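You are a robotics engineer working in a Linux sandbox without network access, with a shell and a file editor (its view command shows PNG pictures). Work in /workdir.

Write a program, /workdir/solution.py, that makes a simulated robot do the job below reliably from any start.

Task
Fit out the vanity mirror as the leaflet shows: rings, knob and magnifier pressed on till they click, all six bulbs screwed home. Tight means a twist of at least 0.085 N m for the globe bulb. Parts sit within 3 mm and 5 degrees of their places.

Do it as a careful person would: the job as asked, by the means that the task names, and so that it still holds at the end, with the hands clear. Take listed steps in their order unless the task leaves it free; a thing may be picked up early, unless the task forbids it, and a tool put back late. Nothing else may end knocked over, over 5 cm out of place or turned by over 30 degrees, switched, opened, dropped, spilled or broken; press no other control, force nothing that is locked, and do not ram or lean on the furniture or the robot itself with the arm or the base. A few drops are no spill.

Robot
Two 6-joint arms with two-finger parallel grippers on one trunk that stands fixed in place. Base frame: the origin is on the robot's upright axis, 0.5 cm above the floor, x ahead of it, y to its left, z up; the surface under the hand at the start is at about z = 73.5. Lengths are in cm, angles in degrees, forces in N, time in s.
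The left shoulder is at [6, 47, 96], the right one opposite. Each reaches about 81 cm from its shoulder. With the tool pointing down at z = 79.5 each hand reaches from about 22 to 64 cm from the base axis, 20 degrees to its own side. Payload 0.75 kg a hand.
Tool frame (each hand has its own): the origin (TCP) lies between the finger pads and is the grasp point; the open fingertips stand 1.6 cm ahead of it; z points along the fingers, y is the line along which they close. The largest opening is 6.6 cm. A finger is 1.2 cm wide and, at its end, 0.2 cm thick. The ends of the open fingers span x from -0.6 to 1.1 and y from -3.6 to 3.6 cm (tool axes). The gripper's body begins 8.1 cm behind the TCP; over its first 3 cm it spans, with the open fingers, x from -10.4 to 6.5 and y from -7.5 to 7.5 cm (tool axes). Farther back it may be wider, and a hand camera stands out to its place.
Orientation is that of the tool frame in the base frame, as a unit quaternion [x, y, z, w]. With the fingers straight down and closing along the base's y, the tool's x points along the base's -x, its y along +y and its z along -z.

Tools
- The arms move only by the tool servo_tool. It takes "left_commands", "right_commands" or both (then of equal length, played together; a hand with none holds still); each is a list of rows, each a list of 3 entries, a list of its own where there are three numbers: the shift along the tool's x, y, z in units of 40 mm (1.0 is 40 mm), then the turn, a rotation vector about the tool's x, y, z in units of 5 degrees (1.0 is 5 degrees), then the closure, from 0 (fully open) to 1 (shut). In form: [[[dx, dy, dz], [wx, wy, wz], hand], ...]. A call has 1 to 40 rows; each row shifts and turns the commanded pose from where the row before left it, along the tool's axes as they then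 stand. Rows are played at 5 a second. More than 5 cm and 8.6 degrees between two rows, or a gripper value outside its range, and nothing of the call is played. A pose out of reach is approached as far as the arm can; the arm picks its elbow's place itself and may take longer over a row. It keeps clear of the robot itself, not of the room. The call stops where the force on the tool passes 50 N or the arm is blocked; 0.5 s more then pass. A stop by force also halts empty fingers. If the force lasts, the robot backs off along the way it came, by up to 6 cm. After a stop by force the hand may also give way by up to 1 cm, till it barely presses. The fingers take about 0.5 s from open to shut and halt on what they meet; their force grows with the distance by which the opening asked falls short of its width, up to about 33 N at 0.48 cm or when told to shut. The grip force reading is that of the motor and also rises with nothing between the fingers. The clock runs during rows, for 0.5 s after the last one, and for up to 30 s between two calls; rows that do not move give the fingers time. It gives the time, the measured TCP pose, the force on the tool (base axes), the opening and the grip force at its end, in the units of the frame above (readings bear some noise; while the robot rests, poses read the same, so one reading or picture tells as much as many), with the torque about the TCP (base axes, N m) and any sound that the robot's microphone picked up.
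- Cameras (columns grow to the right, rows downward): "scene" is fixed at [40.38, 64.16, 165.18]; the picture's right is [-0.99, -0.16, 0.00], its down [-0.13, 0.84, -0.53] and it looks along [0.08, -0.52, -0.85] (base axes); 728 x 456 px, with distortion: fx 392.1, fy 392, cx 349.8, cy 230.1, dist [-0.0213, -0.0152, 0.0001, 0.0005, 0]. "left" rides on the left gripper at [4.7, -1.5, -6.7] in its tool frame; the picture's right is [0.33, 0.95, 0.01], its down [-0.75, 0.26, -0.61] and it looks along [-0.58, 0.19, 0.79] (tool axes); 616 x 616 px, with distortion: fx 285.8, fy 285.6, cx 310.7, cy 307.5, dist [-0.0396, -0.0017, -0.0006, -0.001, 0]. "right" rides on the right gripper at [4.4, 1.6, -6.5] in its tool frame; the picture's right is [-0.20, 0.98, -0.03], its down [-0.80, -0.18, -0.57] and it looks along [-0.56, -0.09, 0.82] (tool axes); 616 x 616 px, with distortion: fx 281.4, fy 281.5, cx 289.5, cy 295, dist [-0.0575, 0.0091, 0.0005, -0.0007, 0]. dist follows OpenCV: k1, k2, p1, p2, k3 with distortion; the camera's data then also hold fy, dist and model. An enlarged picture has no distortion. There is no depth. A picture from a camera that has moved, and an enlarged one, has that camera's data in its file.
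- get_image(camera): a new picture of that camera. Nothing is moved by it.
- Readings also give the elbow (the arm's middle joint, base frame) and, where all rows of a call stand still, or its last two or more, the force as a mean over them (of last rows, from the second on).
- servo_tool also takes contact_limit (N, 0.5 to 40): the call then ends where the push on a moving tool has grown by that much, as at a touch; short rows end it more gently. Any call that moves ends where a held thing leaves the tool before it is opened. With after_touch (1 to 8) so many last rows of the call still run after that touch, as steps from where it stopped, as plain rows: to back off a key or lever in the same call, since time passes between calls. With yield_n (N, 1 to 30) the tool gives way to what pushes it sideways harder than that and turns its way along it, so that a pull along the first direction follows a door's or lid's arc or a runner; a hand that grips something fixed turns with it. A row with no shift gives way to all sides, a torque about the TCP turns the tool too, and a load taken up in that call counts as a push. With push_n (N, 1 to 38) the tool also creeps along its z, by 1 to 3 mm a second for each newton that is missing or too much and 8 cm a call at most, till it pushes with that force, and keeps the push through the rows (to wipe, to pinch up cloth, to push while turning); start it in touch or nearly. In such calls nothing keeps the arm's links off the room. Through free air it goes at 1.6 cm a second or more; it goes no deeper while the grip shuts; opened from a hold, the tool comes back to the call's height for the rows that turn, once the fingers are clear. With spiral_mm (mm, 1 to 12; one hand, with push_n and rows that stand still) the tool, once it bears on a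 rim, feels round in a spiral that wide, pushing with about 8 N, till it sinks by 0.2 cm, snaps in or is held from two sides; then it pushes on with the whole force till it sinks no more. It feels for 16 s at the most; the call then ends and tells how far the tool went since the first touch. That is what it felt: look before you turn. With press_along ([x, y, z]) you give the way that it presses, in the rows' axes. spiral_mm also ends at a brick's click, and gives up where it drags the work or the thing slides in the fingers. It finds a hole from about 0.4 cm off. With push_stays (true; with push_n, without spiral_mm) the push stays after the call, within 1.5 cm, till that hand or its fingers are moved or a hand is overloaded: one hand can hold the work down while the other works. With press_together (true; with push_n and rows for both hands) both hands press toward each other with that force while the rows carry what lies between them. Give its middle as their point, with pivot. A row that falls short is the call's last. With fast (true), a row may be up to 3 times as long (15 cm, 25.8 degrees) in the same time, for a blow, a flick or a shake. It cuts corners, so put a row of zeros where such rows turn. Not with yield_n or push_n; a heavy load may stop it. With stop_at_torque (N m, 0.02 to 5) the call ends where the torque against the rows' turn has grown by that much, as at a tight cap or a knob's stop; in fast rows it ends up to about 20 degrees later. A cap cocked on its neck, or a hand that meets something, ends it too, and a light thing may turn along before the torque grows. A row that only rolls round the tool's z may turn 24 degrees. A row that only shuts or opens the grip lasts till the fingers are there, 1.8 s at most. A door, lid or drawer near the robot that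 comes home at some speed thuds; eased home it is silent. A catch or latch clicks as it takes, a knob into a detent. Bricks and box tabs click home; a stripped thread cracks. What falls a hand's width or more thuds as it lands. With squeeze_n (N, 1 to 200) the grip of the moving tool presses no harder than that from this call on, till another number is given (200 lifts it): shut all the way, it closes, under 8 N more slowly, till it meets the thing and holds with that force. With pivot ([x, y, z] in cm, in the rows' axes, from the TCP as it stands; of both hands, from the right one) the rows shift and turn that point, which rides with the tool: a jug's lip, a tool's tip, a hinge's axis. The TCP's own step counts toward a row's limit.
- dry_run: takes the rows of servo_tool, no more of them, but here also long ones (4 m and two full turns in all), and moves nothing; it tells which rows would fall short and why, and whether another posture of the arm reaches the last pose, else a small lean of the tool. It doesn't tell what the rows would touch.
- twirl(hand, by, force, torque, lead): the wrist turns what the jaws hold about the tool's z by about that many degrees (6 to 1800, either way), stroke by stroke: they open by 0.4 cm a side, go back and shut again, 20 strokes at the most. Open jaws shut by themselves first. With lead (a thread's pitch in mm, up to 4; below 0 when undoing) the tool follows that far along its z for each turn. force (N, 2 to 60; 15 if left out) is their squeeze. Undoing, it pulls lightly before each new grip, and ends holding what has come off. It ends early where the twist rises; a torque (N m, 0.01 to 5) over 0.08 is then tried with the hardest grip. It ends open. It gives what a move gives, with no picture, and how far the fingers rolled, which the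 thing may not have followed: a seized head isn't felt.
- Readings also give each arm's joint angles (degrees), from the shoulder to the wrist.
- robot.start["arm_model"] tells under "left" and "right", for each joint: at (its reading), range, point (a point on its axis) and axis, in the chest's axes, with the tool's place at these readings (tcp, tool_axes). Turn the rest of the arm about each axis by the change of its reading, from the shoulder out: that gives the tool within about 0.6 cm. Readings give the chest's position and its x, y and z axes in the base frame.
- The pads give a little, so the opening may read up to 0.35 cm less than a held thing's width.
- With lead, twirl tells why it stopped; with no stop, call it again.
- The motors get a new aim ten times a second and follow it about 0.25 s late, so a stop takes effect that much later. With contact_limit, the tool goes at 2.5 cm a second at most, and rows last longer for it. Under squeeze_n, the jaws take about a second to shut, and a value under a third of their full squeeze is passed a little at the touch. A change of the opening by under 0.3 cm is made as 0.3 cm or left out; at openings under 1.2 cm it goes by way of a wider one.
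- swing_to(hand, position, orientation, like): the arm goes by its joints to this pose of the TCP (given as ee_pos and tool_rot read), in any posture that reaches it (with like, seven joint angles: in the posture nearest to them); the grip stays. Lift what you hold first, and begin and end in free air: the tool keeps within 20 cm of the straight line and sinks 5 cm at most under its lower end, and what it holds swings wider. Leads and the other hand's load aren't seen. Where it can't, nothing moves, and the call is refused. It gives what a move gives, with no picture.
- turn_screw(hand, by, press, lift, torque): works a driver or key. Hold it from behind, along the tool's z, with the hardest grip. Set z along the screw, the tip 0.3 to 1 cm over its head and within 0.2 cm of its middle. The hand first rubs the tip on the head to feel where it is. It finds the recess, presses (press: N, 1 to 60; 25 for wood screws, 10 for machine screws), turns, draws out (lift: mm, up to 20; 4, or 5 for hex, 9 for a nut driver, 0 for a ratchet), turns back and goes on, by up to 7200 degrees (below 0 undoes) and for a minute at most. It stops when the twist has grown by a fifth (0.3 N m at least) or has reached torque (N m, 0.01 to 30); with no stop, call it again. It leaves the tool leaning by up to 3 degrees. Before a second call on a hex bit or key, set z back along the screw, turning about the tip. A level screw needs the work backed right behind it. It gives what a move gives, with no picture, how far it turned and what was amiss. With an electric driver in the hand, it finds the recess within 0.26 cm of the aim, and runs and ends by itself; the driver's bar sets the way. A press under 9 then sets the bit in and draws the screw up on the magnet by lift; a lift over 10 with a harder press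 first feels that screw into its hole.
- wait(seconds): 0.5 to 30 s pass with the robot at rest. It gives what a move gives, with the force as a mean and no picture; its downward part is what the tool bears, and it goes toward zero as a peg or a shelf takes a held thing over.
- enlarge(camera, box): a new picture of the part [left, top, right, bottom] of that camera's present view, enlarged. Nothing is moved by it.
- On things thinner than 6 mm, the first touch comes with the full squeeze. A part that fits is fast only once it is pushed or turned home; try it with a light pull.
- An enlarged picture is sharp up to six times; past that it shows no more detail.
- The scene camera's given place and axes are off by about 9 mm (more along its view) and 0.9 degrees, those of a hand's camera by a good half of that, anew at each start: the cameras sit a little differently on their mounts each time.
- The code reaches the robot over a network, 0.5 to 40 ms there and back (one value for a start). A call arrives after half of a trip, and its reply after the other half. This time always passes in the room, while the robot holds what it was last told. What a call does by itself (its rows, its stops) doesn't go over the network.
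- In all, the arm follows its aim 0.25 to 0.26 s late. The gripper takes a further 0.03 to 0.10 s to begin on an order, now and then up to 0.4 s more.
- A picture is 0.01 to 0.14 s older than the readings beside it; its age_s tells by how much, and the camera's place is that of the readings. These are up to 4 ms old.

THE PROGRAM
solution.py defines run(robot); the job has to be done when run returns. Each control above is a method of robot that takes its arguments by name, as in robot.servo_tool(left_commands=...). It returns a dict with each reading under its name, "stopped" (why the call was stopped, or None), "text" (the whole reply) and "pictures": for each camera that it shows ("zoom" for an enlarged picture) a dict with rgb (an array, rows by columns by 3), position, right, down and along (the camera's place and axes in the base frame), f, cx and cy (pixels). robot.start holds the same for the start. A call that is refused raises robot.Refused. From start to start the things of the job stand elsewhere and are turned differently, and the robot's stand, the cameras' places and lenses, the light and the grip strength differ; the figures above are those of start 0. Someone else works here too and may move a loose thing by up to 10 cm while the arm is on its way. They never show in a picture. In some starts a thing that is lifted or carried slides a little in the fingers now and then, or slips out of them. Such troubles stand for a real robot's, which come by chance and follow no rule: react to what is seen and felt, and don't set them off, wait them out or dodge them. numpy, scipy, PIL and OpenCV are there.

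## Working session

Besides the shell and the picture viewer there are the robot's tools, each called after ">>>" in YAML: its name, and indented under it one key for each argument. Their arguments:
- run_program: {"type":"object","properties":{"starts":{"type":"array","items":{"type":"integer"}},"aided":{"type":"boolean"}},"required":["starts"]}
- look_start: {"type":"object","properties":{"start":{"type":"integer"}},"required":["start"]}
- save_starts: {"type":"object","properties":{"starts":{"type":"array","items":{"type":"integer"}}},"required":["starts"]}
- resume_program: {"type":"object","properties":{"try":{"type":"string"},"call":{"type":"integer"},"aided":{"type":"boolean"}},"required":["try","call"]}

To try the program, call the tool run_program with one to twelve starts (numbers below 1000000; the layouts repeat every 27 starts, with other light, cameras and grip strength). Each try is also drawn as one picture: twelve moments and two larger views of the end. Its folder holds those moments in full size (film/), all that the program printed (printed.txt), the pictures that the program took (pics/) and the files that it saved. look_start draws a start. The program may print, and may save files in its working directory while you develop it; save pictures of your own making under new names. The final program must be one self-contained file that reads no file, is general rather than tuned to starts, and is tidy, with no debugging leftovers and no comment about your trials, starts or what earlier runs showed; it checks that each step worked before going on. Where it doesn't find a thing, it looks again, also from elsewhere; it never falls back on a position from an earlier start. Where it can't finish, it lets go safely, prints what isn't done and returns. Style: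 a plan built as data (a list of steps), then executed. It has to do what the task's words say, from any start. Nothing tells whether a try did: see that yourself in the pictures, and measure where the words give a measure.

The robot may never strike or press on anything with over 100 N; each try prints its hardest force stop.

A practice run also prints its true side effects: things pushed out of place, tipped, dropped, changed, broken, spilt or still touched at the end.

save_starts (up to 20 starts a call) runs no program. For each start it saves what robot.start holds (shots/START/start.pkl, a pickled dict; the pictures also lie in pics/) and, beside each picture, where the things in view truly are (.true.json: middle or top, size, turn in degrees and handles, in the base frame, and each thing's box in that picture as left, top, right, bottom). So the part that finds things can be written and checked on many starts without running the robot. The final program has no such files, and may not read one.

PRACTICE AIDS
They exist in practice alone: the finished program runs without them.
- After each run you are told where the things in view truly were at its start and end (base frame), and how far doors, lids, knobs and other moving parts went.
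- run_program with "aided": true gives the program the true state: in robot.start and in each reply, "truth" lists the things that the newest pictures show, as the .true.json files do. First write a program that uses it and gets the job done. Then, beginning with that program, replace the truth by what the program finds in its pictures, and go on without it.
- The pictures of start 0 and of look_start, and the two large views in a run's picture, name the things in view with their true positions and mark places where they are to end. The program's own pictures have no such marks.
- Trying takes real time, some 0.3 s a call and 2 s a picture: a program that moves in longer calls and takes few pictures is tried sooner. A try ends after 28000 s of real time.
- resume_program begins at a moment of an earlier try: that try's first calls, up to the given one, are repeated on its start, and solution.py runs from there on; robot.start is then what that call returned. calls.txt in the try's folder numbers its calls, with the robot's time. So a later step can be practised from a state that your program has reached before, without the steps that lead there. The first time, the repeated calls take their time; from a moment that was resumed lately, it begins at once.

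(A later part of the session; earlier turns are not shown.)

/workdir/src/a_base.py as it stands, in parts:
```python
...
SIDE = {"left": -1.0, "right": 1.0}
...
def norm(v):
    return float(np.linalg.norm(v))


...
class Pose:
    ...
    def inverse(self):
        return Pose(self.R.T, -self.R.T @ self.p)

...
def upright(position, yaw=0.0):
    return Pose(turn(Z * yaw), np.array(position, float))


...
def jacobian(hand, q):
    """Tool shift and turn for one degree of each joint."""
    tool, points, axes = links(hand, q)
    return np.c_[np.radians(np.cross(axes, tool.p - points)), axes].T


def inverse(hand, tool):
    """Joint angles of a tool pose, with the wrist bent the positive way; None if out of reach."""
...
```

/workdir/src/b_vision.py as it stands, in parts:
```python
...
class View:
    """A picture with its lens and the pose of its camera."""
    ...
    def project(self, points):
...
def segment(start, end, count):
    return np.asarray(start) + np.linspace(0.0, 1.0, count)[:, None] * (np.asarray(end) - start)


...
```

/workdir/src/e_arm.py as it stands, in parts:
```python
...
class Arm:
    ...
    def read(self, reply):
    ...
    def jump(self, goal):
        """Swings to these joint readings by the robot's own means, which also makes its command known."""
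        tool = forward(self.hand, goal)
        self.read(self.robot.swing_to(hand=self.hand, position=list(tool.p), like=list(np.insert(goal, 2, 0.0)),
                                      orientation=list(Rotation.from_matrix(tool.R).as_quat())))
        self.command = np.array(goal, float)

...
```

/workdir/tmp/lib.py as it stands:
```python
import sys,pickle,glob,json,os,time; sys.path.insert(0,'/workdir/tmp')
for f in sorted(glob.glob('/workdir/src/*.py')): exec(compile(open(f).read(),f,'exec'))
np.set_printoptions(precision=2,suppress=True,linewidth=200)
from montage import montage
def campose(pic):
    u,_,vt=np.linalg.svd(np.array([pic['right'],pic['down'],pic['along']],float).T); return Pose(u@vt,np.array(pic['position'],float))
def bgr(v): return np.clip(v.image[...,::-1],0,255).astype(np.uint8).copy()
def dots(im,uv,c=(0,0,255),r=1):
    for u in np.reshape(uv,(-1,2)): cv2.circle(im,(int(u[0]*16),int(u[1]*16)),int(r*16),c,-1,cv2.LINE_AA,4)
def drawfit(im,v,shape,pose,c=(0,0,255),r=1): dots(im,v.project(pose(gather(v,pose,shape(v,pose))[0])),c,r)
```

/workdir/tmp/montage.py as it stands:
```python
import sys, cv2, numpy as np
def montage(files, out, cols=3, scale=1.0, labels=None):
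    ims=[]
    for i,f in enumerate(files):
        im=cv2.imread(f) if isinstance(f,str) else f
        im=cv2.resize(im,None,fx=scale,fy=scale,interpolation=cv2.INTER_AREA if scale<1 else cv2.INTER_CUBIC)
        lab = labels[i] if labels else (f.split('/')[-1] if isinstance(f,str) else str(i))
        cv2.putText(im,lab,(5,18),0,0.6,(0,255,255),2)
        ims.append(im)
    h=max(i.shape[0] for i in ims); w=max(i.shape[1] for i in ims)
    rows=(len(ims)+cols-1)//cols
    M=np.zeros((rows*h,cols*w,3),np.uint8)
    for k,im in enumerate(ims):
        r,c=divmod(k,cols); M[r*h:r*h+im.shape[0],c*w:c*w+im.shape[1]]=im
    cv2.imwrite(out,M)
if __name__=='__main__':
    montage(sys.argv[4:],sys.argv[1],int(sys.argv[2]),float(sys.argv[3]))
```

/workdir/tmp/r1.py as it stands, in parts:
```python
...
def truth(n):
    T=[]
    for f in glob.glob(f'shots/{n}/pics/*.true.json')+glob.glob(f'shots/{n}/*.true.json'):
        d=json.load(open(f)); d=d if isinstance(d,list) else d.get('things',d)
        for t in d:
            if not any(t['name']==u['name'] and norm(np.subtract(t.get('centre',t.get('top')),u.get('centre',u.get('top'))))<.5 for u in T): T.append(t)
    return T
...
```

>>> run_program:
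  starts: [25]
  aided: true

```text
start 25: the program ran to its end; ended at 713 s after 263 calls; force stops 0; side effects: none; picture: runs/016_start25/film.png
truly, at the start (base frame, cm): vanity mirror middle [40.4, -5.3, 75.5], turned -96.0 degrees; trim ring middle [28.5, -30.4, 74.1], turned -8.0 degrees; trim ring middle [44.3, -31.1, 74.1], turned -152.0 degrees; trim ring middle [67.8, -24.5, 74.1], turned 77.0 degrees; trim ring middle [52.9, -34.0, 74.1], turned 2.0 degrees; trim ring middle [48.5, -38.6, 74.1], turned 32.0 degrees; trim ring middle [56.1, -25.2, 74.1], turned -147.0 degrees; globe bulb middle [30.5, 21.8, 75.1], turned -148.0 degrees; globe bulb middle [46.2, 28.3, 77.2], turned -1.0 degrees; globe bulb middle [73.0, 31.3, 75.1], turned -53.0 degrees; globe bulb middle [62.6, 13.6, 75.0], turned -45.0 degrees; globe bulb middle [42.7, 39.7, 75.1], turned 76.0 degrees; globe bulb middle [51.2, 14.4, 75.1], turned -117.0 degrees; dimmer knob middle [34.2, -48.3, 74.3], turned -93.0 degrees; magnifying mirror middle [55.7, -41.7, 74.2], turned 21.0 degrees; bulb rack middle [46.6, 24.8, 74.5], turned -83.0 degrees
truly, at the end (base frame, cm): vanity mirror middle [39.9, -5.2, 75.5], turned -94.0 degrees; trim ring middle [28.5, -30.4, 74.1], turned -8.0 degrees; trim ring middle [44.3, -31.1, 74.1], turned -152.0 degrees; trim ring middle [67.8, -24.5, 74.1], turned 77.0 degrees; trim ring middle [52.9, -34.0, 74.1], turned 2.0 degrees; trim ring middle [48.5, -38.6, 74.1], turned 32.0 degrees; trim ring middle [56.1, -25.2, 74.1], turned -147.0 degrees; globe bulb middle [48.0, 15.1, 75.1], turned -50.0 degrees; globe bulb middle [46.2, 28.3, 77.2], turned -1.0 degrees; globe bulb middle [73.0, 31.3, 75.1], turned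 -53.0 degrees; globe bulb middle [62.6, 13.6, 75.0], turned -45.0 degrees; globe bulb middle [49.7, 5.7, 79.3], turned 83.0 degrees; globe bulb middle [52.5, 14.3, 75.0], turned -103.0 degrees; dimmer knob middle [34.2, -48.3, 74.3], turned -93.0 degrees; magnifying mirror middle [55.7, -41.7, 74.2], turned 21.0 degrees; bulb rack middle [46.6, 24.8, 74.5], turned -83.0 degrees
3  5.4  1. ] [ 0.05  0.05 -0.01]
     mid [-0.12 -0.05  0.07] [-3.9  5.6  1. ] [0.11 0.03 0.01]
     mid [ 0.06 -0.03  0.06] [-0.9  2.3  0.9] [ 0.14  0.03 -0.02]
     mid [-0.05 -0.03  0.03] [-3.7  6.9  0.5] [-0.01 -0.1   0.01]
     mid [ 0.03 -0.05  0.06] [-2.8  5.3  1.1] [-0.11 -0.12 -0.02]
     mid [ 0.16  0.07 -0.03] [ 0.3 -1.5  1.8] [ 0.07  0.02 -0.02]
     mid [ 0.01 -0.04 -0.16] [ 2.2 -4.5 -2.1] [-0.07 -0.07 -0.03]
     mid [ 0.07  0.1  -0.32] [ 2.5 -3.  -2.1] [-0.07 -0.08  0.02]
     mid [-0.14  0.05 -0.49] [ 5.  -7.9 -2.7] [ 0.12 -0.01 -0.01]
     mid [ 0.07  0.11 -0.53] [ 5.3 -7.3 -2.2] [0.11 0.12 0.06]
     mid [ 0.19  0.21 -0.49] [ 3.2 -5.4 -2.1] [-0.01  0.06  0.05]
     mid [ 0.17  0.18 -0.58] [ 4.4 -5.8 -2.5] [0.1  0.13 0.08]
1 [ 0.06  0.29 -0.36] [-0.07  0.21 -0.35] [ 0.17  0.18 -0.34] [ 4.4 -5.8 -2.5] [0.1  0.13 0.08] 0.03 ([48.0, 15.1, 75.1], -50.0, 80)
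2 [ 0.01  0.11 -0.29] [ 0.01  0.09 -0.29] [ 0.33  0.3  -0.25] [ 4.8 -8.  -2.9] [0.11 0.06 0.03] 0.03 ([48.0, 15.1, 75.1], -50.0, 80)
3 [ 0.14  0.06 -0.19] [ 0.15  0.07 -0.19] [ 0.42  0.2  -0.09] [ 3.8 -6.  -2.1] [ 0.   -0.05  0.  ] -0.01 ([48.0, 15.1, 75.1], -50.0, 80)
4 [ 0.21  0.05 -0.03] [ 0.14 -0.   -0.04] [ 0.52  0.17 -0.03] [ 4.2 -6.2 -2. ] [ 0.06  0.   -0.02] -0.03 ([48.0, 15.1, 75.1], -50.0, 80)
5 [ 0.21 -0.02 -0.01] [ 0.2  -0.03 -0.01] [ 0.48  0.1  -0.04] [ 5.  -7.7 -2.8] [0.09 0.14 0.03] 0.0 ([48.0, 15.1, 75.1], -50.0, 80)
6 [ 0.25 -0.04  0.03] [ 0.22 -0.06  0.03] [ 0.54  0.08 -0.02] [ 4.6 -7.3 -2. ] [0.07 0.   0.  ] -0.01 ([48.0, 15.1, 75.1], -50.0, 80)
7 [ 0.33 -0.14 -0.05] [ 0.32 -0.14 -0.05] [ 0.57  0.03 -0.05] [ 4.5 -5.9 -2.7] [ 0.14  0.04 -0.01] 0.03 ([48.0, 15.1, 75.1], -50.0, 80)
8 [ 0.35 -0.14 -0.03] [ 0.3  -0.15 -0.04] [ 0.54 -0.01  0.04] [ 4.6 -7.  -1.9] [0.12 0.14 0.02] -0.05 ([48.0, 15.1, 75.1], -50.0, 80)
9 [ 0.4  -0.14 -0.01] [ 0.38 -0.2   0.01] [ 0.64  0.   -0.02] [ 2.8 -6.7 -3.1] [0.06 0.05 0.04] -0.04 ([48.0, 15.1, 75.1], -50.0, 80)
10 [ 0.46 -0.17 -0.  ] [ 0.41 -0.14 -0.01] [ 0.67 -0.05 -0.06] [ 5.1 -7.2 -1.8] [0.1  0.09 0.  ] 0.03 ([48.0, 15.1, 75.1], -50.0, 80)
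11 [ 0.45 -0.23 -0.05] [ 0.47 -0.23 -0.06] [ 0.68 -0.13 -0.06] [ 3.  -4.3 -2.5] [-0.02 -0.04 -0.02] 0.02 ([48.0, 15.1, 75.1], -50.0, 80)
12 [ 0.54 -0.21 -0.06] [ 0.43 -0.27 -0.06] [ 0.73 -0.15 -0.02] [ 4.3 -5.1 -2.7] [0.04 0.08 0.02] -0.03 ([48.0, 15.1, 75.1], -50.0, 80)
13 [ 0.63 -0.28 -0.07] [ 0.47 -0.16 -0.08] [ 0.95 -0.46 -0.01] [ 3.9 -6.5 -2.7] [0.08 0.07 0.06] 0.03 ([48.0, 15.1, 75.1], -50.0, 80)
```

```bash
cd /workdir && cut -c1-200 runs/016_start25/printed.txt | sed -n 11,52p
```

```text
L 42.58571840340406 [ 52.35  44.33  78.57 -54.33  35.26  82.49]
in hand 0.9319092122830436 [ 0.02  0.01  0.01  0.04 -0.36  0.62] tip err [0.08 0.04 0.03] ang 0.16645920275451218 ([42.5, 39.8, 84.0], 76.0, 80) [0.   0.   0.01 2.9  0.78 0.51]
in hand 0.8880105401844527 [ 0.03 -0.   -0.01 -0.02  0.64  0.57] tip err [-0.06  0.   -0.03] ang 0.8146214873817331 ([50.5, 5.4, 82.8], 82.0, 0) [0.01 0.   0.   0.12 0.23 3.28]
mirror 0.9639639639639641 [ 0.02  0.    0.06 -0.21  0.14 -0.2 ]
over err [-0.03  0.05  1.75] F [ 1.5 -1.9  0.8] T [0.11 0.05 0.18] w 3.79  
([50.5, 5.4, 81.0], 82.0, 0)
h1.40 err [-0.06  0.07  1.28] F [-0.31  0.17  1.72] T [0.11 0.04 0.12] w 3.79  
h1.10 err [-0.11  0.09  0.89] F [-1.8   2.61  2.62] T [0.09 0.01 0.08] w 3.79  
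h0.80 err [-0.09  0.07  0.87] F [-4.37  4.27  4.93] T [0.11 0.07 0.06] w 3.78  
h0.50 err [0.01 0.04 0.77] F [-4.06  5.22  6.71] T [0.03 0.05 0.02] w 3.71  
h0.20 err [0.16 0.05 0.61] F [-3.62  4.95  7.28] T [0.18 0.08 0.14] w 3.65  
([50.4, 5.4, 80.2], 81.0, 0)
open ([50.4, 5.4, 80.2], 81.0, 0)
0 [ 0.11 -0.02  0.06] [ 0.02  0.09 -0.25] [-0.12  0.04 -0.41] [-9.9  6.3 -1.4] [ 0.04 -0.21  0.05] -0.02 ([50.3, 5.5, 80.1], -18.0, 0)
     mid [ 0.27  0.03 -0.05] [ 10.4 -10.3  -3.1] [ 0.21 -0.01  0.02]
     mid [ 0.09 -0.04 -0.1 ] [ 7.2 -9.1 -5.3] [ 0.06 -0.12 -0.01]
     mid [-0.11 -0.09 -0.14] [-7.4  4.9 -0.3] [-0.11 -0.22  0.04]
     mid [-0.25 -0.14 -0.18] [-11.6   6.2   0.4] [ 0.05 -0.21  0.05]
1 [ 0.06 -0.07  0.09] [0.24 0.16 0.07] [-0.25 -0.14 -0.1 ] [-11.6   6.2   0.4] [ 0.05 -0.21  0.05] 0.02 ([50.2, 5.6, 80.0], -124.0, 0)
2 [-0.02  0.05 -0.03] [ 0.2   0.26 -0.07] [-0.36 -0.14 -0.24] [-13.1   8.7   2.2] [-0.07 -0.24  0.07] -0.04 ([50.1, 5.7, 79.9], 129.0, 0)
3 [-0.02 -0.02 -0.02] [ 0.26  0.39 -0.02] [-0.4  -0.29 -0.12] [-10.7   6.3   2.2] [-0.06 -0.23  0.06] -0.04 ([50.1, 5.7, 79.8], 21.0, 0)
4 [ 0.02 -0.06 -0.07] [ 0.36  0.39 -0.06] [-0.52 -0.31 -0.24] [-14.    8.3   1.9] [-0.06 -0.19  0.1 ] -0.03 ([49.9, 5.8, 79.7], -90.0, 0)
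5 [-0.01 -0.16 -0.05] [ 0.39  0.41 -0.17] [-0.7  -0.34 -0.33] [-15.8   8.6   3. ] [-0.01 -0.14  0.16] -0.03 ([49.8, 5.9, 79.7], 157.0, 0)
6 [ 0.02 -0.03 -0.21] [ 0.39  0.47 -0.25] [-0.83 -0.35 -0.41] [-15.8   7.6   3.6] [ 0.06 -0.17  0.16] -0.03 ([49.6, 6.0, 79.6], 49.0, 0)
7 [-0.12  0.13 -0.44] [ 0.2   0.55 -0.49] [-0.95 -0.3  -0.62] [-14.5   7.7   2. ] [-0.08 -0.14  0.12] -0.02 ([49.6, 6.0, 79.5], -59.0, 0)
8 [-0.15  0.18 -0.44] [ 0.23  0.61 -0.47] [-1.04 -0.36 -0.64] [-14.2   7.3   2.5] [-0.02 -0.17  0.15] -0.03 ([49.5, 6.1, 79.4], -168.0, 0)
9 [-0.13  0.19 -0.45] [ 0.21  0.66 -0.48] [-0.99 -0.48 -0.67] [-15.6   6.8   1.2] [-0.02 -0.15  0.25] -0.04 ([49.5, 6.1, 79.3], 88.0, 0)
10 [-0.07  0.08 -0.38] [ 0.24  0.65 -0.48] [-0.87 -0.4  -0.75] [-11.5   5.1   0. ] [-0.12 -0.19  0.17] -0.04 ([49.7, 5.8, 79.3], 83.0, 0)
11 [-0.03  0.09 -0.35] [ 0.16  0.45 -0.43] [-0.81 -0.35 -0.76] [-7.6  0.6 -0.1] [0.02 0.06 0.1 ] 0.07 ([49.7, 5.8, 79.3], 83.0, 0)
12 [-0.14  0.04 -0.36] [ 0.07  0.41 -0.55] [-0.93 -0.53 -0.84] [-14.7   5.1  -0.4] [-0.01 -0.1   0.17] -0.03 ([49.6, 5.9, 79.3], 83.0, 0)
13 [ 0.    0.11 -0.36] [ 0.25  0.48 -0.46] [-0.79 -0.43 -0.79] [-12.5   4.4   0.4] [-0.03 -0.14  0.17] -0.07 ([49.7, 5.7, 79.3], 83.0, 0)
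q [ 38.86  24.18 148.2  155.49  30.58   4.44]
q [ 38.86  24.18 148.2  155.49  30.58   4.44]
0.9401330376940128 [-0.07  0.01 -0.04] 79.32186131710161 80.0 0.7052687374436243
at err [-0.77 -0.16 -0.11] F [-2.1  2.1  4.4] T [ 0.13  0.07 -0.02] w 6.59  
shut err [-0.67 -0.21 -0.09] F [-2.05  1.93  3.07] T [-0.01 -0.03 -0.04] w 3.73  
L 41.54160534507643 [  41.97   30.78  105.5    62.05   41.43 -113.04]
in hand 0.9595687331536382 [ 0.03 -0.05 -0.02 -0.54  0.63  1.85] tip err [-0.06  0.04 -0.05] ang 0.4815946786275646 ([30.6, 22.0, 84.1], -145.0, 80) [0.   0.   0.01 1.65 2.46 0.54]
in hand 0.9308510638297867 [-0.   -0.01  0.    0.48 -0.15  0.  ] tip err [-0.    0.03 -0.04] ang 0.13606742701097885 ([33.7, 7.2, 82.8], -16.0, 1) [0.   0.01 0.   0.27 0.12 3.29]
mirror 0.3274151436031331 [-0.06  0.02  0.08  0.11 -0.68  0.09]
over err [0.22 0.16 1.88] F [ 0.6 -0.8  2.1] T [ 0.04  0.1  -0.1 ] w 3.73  
([33.8, 7.1, 81.2], -16.0, 0)
```

```bash
cd /workdir
cat > tmp/s2.py <<'E'
exec(open('tmp/lib.py').read())
for run in sys.argv[1:]:
  L=[l for l in pickle.load(open(f'runs/{run}/log.pkl','rb')) if l.get('tag')=='send']
  for h in SIDE:
    S=[l for l in L if l['hand']==h]
    if len(S)<10: continue
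    tau=np.array([(jacobian(h,l['q']).T*np.r_[[180/np.pi/100]*3,1,1,1])@np.r_[l['f'],l['t']] for l in S]); d=np.array([l['c']-l['q'] for l in S])
    Q=np.array([l['q'] for l in S]); g=np.c_[np.sin(np.radians(Q[:,1]+11)),np.cos(np.radians(Q[:,1]+Q[:,2]-90))]
    for j in range(6):
        A=np.c_[-tau[:,j],np.ones(len(S)),g]; k=np.linalg.lstsq(A,d[:,j],rcond=None)[0]; print(h,j,'Kp',round(1/k[0],2),k[1:],'res',np.std(A@k-d[:,j]).round(2),'range',tau[:,j].min().round(1),tau[:,j].max().round(1))
E
python tmp/s2.py 016_start25 013_start25
```

```text
left 0 Kp 3.46 [-0.98  0.42  0.59] res 0.27 range -2.1 3.9
left 1 Kp 2.79 [-2.21  2.14 -1.41] res 1.27 range -3.5 2.5
left 2 Kp 2.3 [-0.28  0.24  0.87] res 0.86 range -3.2 4.3
left 3 Kp 4.34 [-3.95  0.77  3.71] res 0.55 range -0.5 0.6
left 4 Kp -3.39 [ 1.   -0.8  -1.06] res 0.55 range -2.3 3.3
left 5 Kp 0.35 [ 2.84 -0.55 -2.89] res 0.6 range -0.1 0.2
left 0 Kp 2.41 [-0.31  0.54 -0.04] res 0.12 range -0.3 0.4
left 1 Kp 1.56 [-6.72  1.11  5.68] res 0.67 range -3.0 2.0
left 2 Kp 5.3 [ 0.9   0.41 -1.54] res 0.16 range -2.0 2.7
left 3 Kp 1.37 [ 0.31 -0.19 -0.12] res 0.21 range -0.2 0.2
left 4 Kp 7.34 [-0.39 -0.28  0.42] res 0.23 range -1.4 1.8
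left 5 Kp 0.28 [-0.34  0.49  0.13] res 0.2 range -0.1 0.1
```

```bash
cd /workdir && cat > tmp/s3.py <<'E'
exec(open('tmp/lib.py').read())
L=pickle.load(open('runs/010_start25/log.pkl','rb')); h='right'
S=[(l,L[k-1]['r']) for k,l in enumerate(L) if l.get('tag')=='loop']
for s in range(3):
    P=S[24*s:24*s+24]
    tau=np.array([(jacobian(h,l['q']).T*np.r_[[180/np.pi/100]*3,1,1,1])@np.r_[l['f'],r['right_torque']] for l,r in P]); d=np.array([l['c']-l['q'] for l,r in P])
    print(P[0][0]['q'],'Kp',np.array([-np.polyfit(d[:,j],tau[:,j],1)[0] for j in range(6)]),'zero',np.array([np.polyfit(tau[:,j],d[:,j],1)[1] for j in range(6)]),'range',tau.min(0),tau.max(0))
L=[l for l in pickle.load(open(f'runs/016_start25/log.pkl','rb')) if l.get('tag')=='send']
for l in L[::5]: print(l['q'],l['c']-l['q'],l['way'].astype(int))
E
python tmp/s3.py | head -30
```

```text
[44.87 25.06 89.8   0.02 64.97  0.04] Kp [-0.14  0.22  4.53  0.2   3.09  0.04] zero [ 0.   -1.15 -0.31  0.07 -0.04 -0.02] range [-0.52 -0.67 -2.31 -0.25 -1.79 -0.08] [0.47 1.03 2.16 0.26 1.43 0.05]
[43.55 51.14 50.68 -0.21 43.76 -0.72] Kp [ 0.57 -0.06  3.83  0.1   2.76  0.06] zero [-0.06 -1.55 -0.52  0.03 -0.09 -0.07] range [-0.56 -0.95 -1.99 -0.13 -1.73 -0.04] [0.97 1.46 2.57 0.21 1.99 0.07]
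[ 33.79  27.59  96.43  49.85  36.55 -80.59] Kp [ 3.85  0.34  3.39 -0.28  2.1   0.02] zero [-0.12 -1.27 -0.28  0.31 -0.15 -0.2 ] range [-1.12 -0.57 -1.82 -0.27 -1.25 -0.06] [1.13 1.5  1.93 0.28 1.05 0.07]
[56.8  29.22 73.79  0.17 67.29 -0.1 ] [ 0.02 -0.14 -1.03  0.03 -0.32 -0.  ] [ 1  1 -1  1 -1 -1]
[ 15.34 -10.94  90.11   0.11  85.06  -0.21] [-0.51 -1.59 -0.9   0.15  0.08 -0.29] [-1 -1 -1  1  1 -1]
[12.43 47.75 75.71 -2.16 93.99 -1.69] [ 0.09 -0.35  0.15 -0.02 -0.17 -0.33] [ 1  1  1 -1 -1 -1]
[ 52.33  37.13  75.05 -43.54  43.38  68.92] [ 0.13 -2.97  0.36 -0.61 -0.45  0.46] [ 1 -1  1 -1 -1  1]
[ 52.66  44.57  78.6  -55.18  35.93  82.84] [ 0.03 -0.18  0.02 -0.35 -0.51  0.21] [ 1  1  1 -1 -1  1]
[ 50.17  49.77  53.62 -24.41  63.94  64.31] [-0.24 -0.45 -0.64  0.   -0.03 -0.09] [-1  1 -1  1  1 -1]
[ 50.21  52.8   55.6  -25.68  59.11  66.84] [ 0.04 -0.63 -0.28 -0.09 -0.15  0.02] [ 1  1 -1 -1  1  1]
[ 37.4   52.61  56.38  22.91  58.58 -66.69] [-0.6  -0.31 -1.    0.31  0.48 -0.47] [-1  1 -1  1  1 -1]
[ 37.51  52.99  55.97  22.64  59.08 -66.59] [-0.69 -0.62 -0.56  0.53 -0.1  -0.53] [-1  1 -1  1  1 -1]
[ 50.26  52.92  56.2  -25.98  58.31  67.34] [ 0.07 -0.55 -0.65 -0.06  0.39 -0.11] [ 1  1 -1 -1  1  1]
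[ 49.81  53.6   55.17 -26.08  59.46  66.91] [ 0.45 -1.16  0.4   0.27 -0.84  0.08] [ 1  1 -1 -1  1  1]
[ 37.84  53.27  56.39  23.02  58.89 -66.09] [-1.05 -0.63 -0.32  0.29 -0.26 -1.24] [-1  1 -1  1  1 -1]
[ 37.84  53.49  56.52  23.21  58.91 -66.59] [-1.06 -0.79 -0.43  0.15 -0.36 -0.82] [-1  1 -1  1  1 -1]
[ 50.02  53.48  56.37 -25.22  58.28  66.81] [ 0.11 -0.77 -0.15 -0.57  0.    0.35] [ 1  1 -1 -1  1  1]
[ 49.79  54.    55.7  -26.22  59.21  67.24] [ 0.42 -1.22  0.36  0.14 -1.01  0.12] [ 1  1 -1 -1  1  1]
[ 37.77  53.95  56.46  23.44  58.26 -66.78] [-0.98 -1.03 -0.49 -0.03  0.02 -0.76] [-1  1 -1  1  1 -1]
[ 37.16  54.08  56.17  23.02  58.17 -66.97] [-0.4  -1.15 -0.18  0.4   0.02 -0.56] [-1  1 -1  1  1 -1]
[ 50.09  53.93  56.1  -25.63  58.17  67.18] [ 0.02 -1.06  0.25 -0.16 -0.44  0.09] [ 1  1 -1 -1  1  1]
[ 39.22  13.34 149.6  146.81  21.1   14.72] [-1.09 -0.5  -0.12 -3.1   0.42  2.11] [-1  1 -1  1  1 -1]
[ 39.41  24.32 148.64 154.02  31.     6.14] [-0.7  -0.52 -0.1  -1.49  0.18  0.63] [ 1  1 -1  1  1 -1]
[  41.8    28.97  106.71   62.84   40.52 -114.28] [-0.52 -0.48  0.38  0.44  0.39 -0.53] [-1  1  1  1 -1 -1]
[  41.77   25.32  106.39   59.13   42.59 -108.59] [-0.35 -2.77 -0.7  -0.09  0.89 -0.01] [-1 -1 -1 -1  1  1]
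[  55.72   36.45   84.6    -1.57   59.22 -150.2 ] [-0.15 -3.01  0.46  0.09 -0.02 -0.2 ] [-1 -1  1 -1 -1 -1]
[55.61 36.48 83.49 -0.88 59.77 77.71] [-0.1  -0.76 -0.08 -0.03 -0.22 -0.61] [ 1  1 -1  1  1 -1]
[ 55.99  37.1   82.83  -0.59  59.86 -42.  ] [ 0.01 -2.77  0.91  0.04 -0.43 -0.59] [ 1 -1  1  1 -1 -1]
[  55.88   36.81   84.29   -1.38   59.21 -149.85] [-0.32 -3.13  0.85 -0.1  -0.32 -0.59] [-1 -1  1 -1 -1 -1]
[  55.69   36.89   84.43   -1.5    58.93 -150.28] [-0.13 -2.98  0.79  0.02 -0.36 -0.11] [-1 -1  1 -1 -1 -1]
```

```bash
cd /workdir
cat > tmp/r3.py <<'E'
import sys; sys.path.insert(0,'tmp')
from r1 import *
np.set_printoptions(precision=1,suppress=True,linewidth=200)
names=set()
for n in range(27):
    T=truth(n); names|={t['name'] for t in T}
    m=[t for t in T if t['name']=='vanity mirror']; l=[t for t in T if t['name']=='leaflet']
    if not l or not m: continue
    l=l[0]; P=upright(l['centre'],l['yaw']); loc=[(P.inverse()(t['centre'])[:2],t['name']) for t in T if t['name'] not in('leaflet','bulb rack')]
    d=[(norm(np.maximum(np.abs(p)-[21,9.65],0)),p,nm) for p,nm in loc]; d.sort(key=lambda x:x[0])
    print(n,l['centre'],l['yaw'],l['size'],m[0]['centre'][:2],round(d[0][0],1),d[0][1],d[0][2])
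print(names)
E
python tmp/r3.py; cat > tmp/r4.py <<'E'
exec(open('tmp/lib.py').read())
ims=[]
for n in(0,12,21):
    d=pickle.load(open(f'shots/{n}/start.pkl','rb')); p=d['pictures']['scene']; v=View(p,campose(p)); im=np.clip(255*(bgr(v)/255.)**.6,0,255).astype(np.uint8)
    for z,c in((83.3,(0,0,255)),):
        for x in(-10,0,10,15,20): dots(im,v.project(segment([x,-60,z],[x,60,z],13)),c,1.5)
    ims.append(im)
montage(ims,'tmp/m0.png',3,.9)
E
python tmp/r4.py
```

```text
2 [75.7, 4.2, 86.6] -97.0 [42.0, 19.3, 26.5] [44.5, 5.1] 8.1 [29.1 -3.2] trim ring
{'magnifying mirror', 'leaflet', 'globe bulb', 'bulb rack', 'vanity mirror', 'trim ring', 'dimmer knob'}
```

View /workdir/tmp/m0.png

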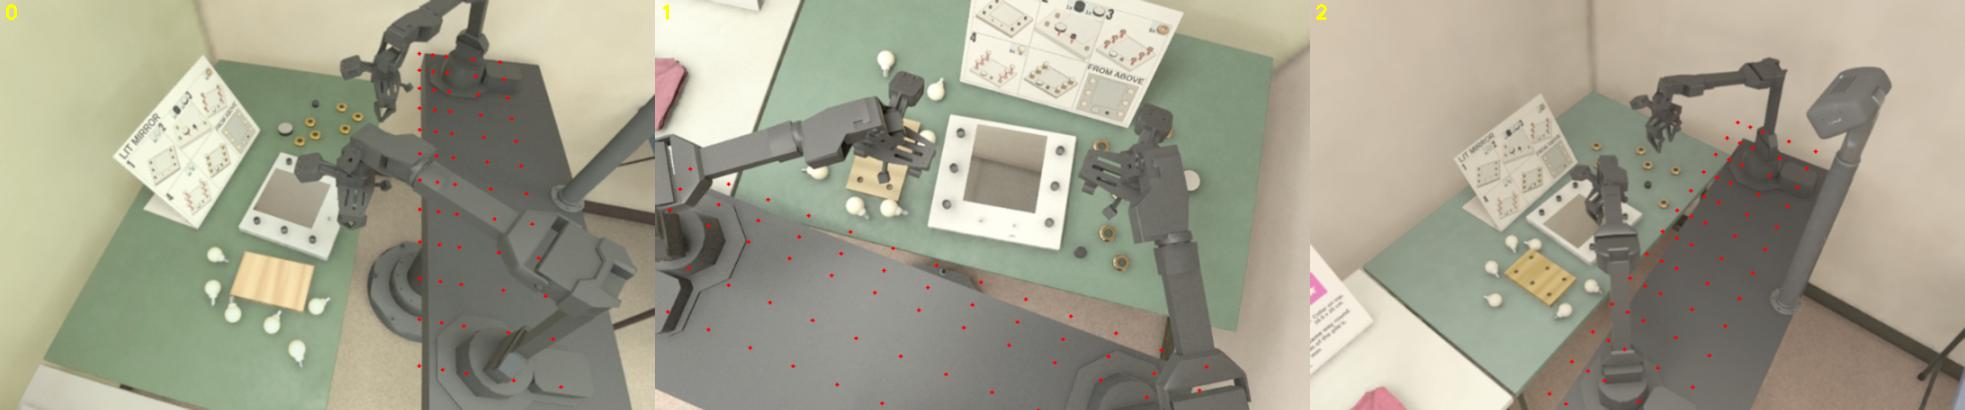

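```bash
cd /workdir && ls . src exp tmp runs && wc -l src/* && cat build.sh
```

```text
.:
__pycache__
build.sh
exp
pics
runs
shots
solution.py
src
start0
tmp

exp:
dev.py
e1.py
e10.py
e2.py
e3.py
e4.py
e5.py
e6.py
e7.py
e8.py
e9.py
help.py
lib0.py
vis0.py

runs:
002_start1
004_start0
005_start0
006_start25
007_start25
008_start12
009_start12
010_start25
011_start25
012_start25
013_start25
014_start25
015_start25
016_start25

src:
a_base.py
b_vision.py
c_shapes.py
d_calibration.py
e_arm.py

tmp:
f1.py
g1.py
g2.pkl
g2.py
g3.py
k1.pkl
k1.py
k2.py
k3.py
kin0.py
lib.py
m0.png
m1.png
m2.png
montage.py
p1.py
p2.py
p3.py
r1.py
r2.py
r3.py
r4.py
s1.py
s2.py
s3.py
t1.py
v1.py
  148 src/a_base.py
  220 src/b_vision.py
  133 src/c_shapes.py
   84 src/d_calibration.py
  151 src/e_arm.py
  736 total
#!/bin/bash
# build.sh        -> final solution.py ; build.sh e5 -> dev experiment
cd /workdir
if [ -z "$1" ]; then cat src/*.py > solution.py; else cat src/*.py exp/dev.py exp/help.py exp/$1.py > solution.py; fi
python -m py_compile solution.py && wc -l solution.py
```

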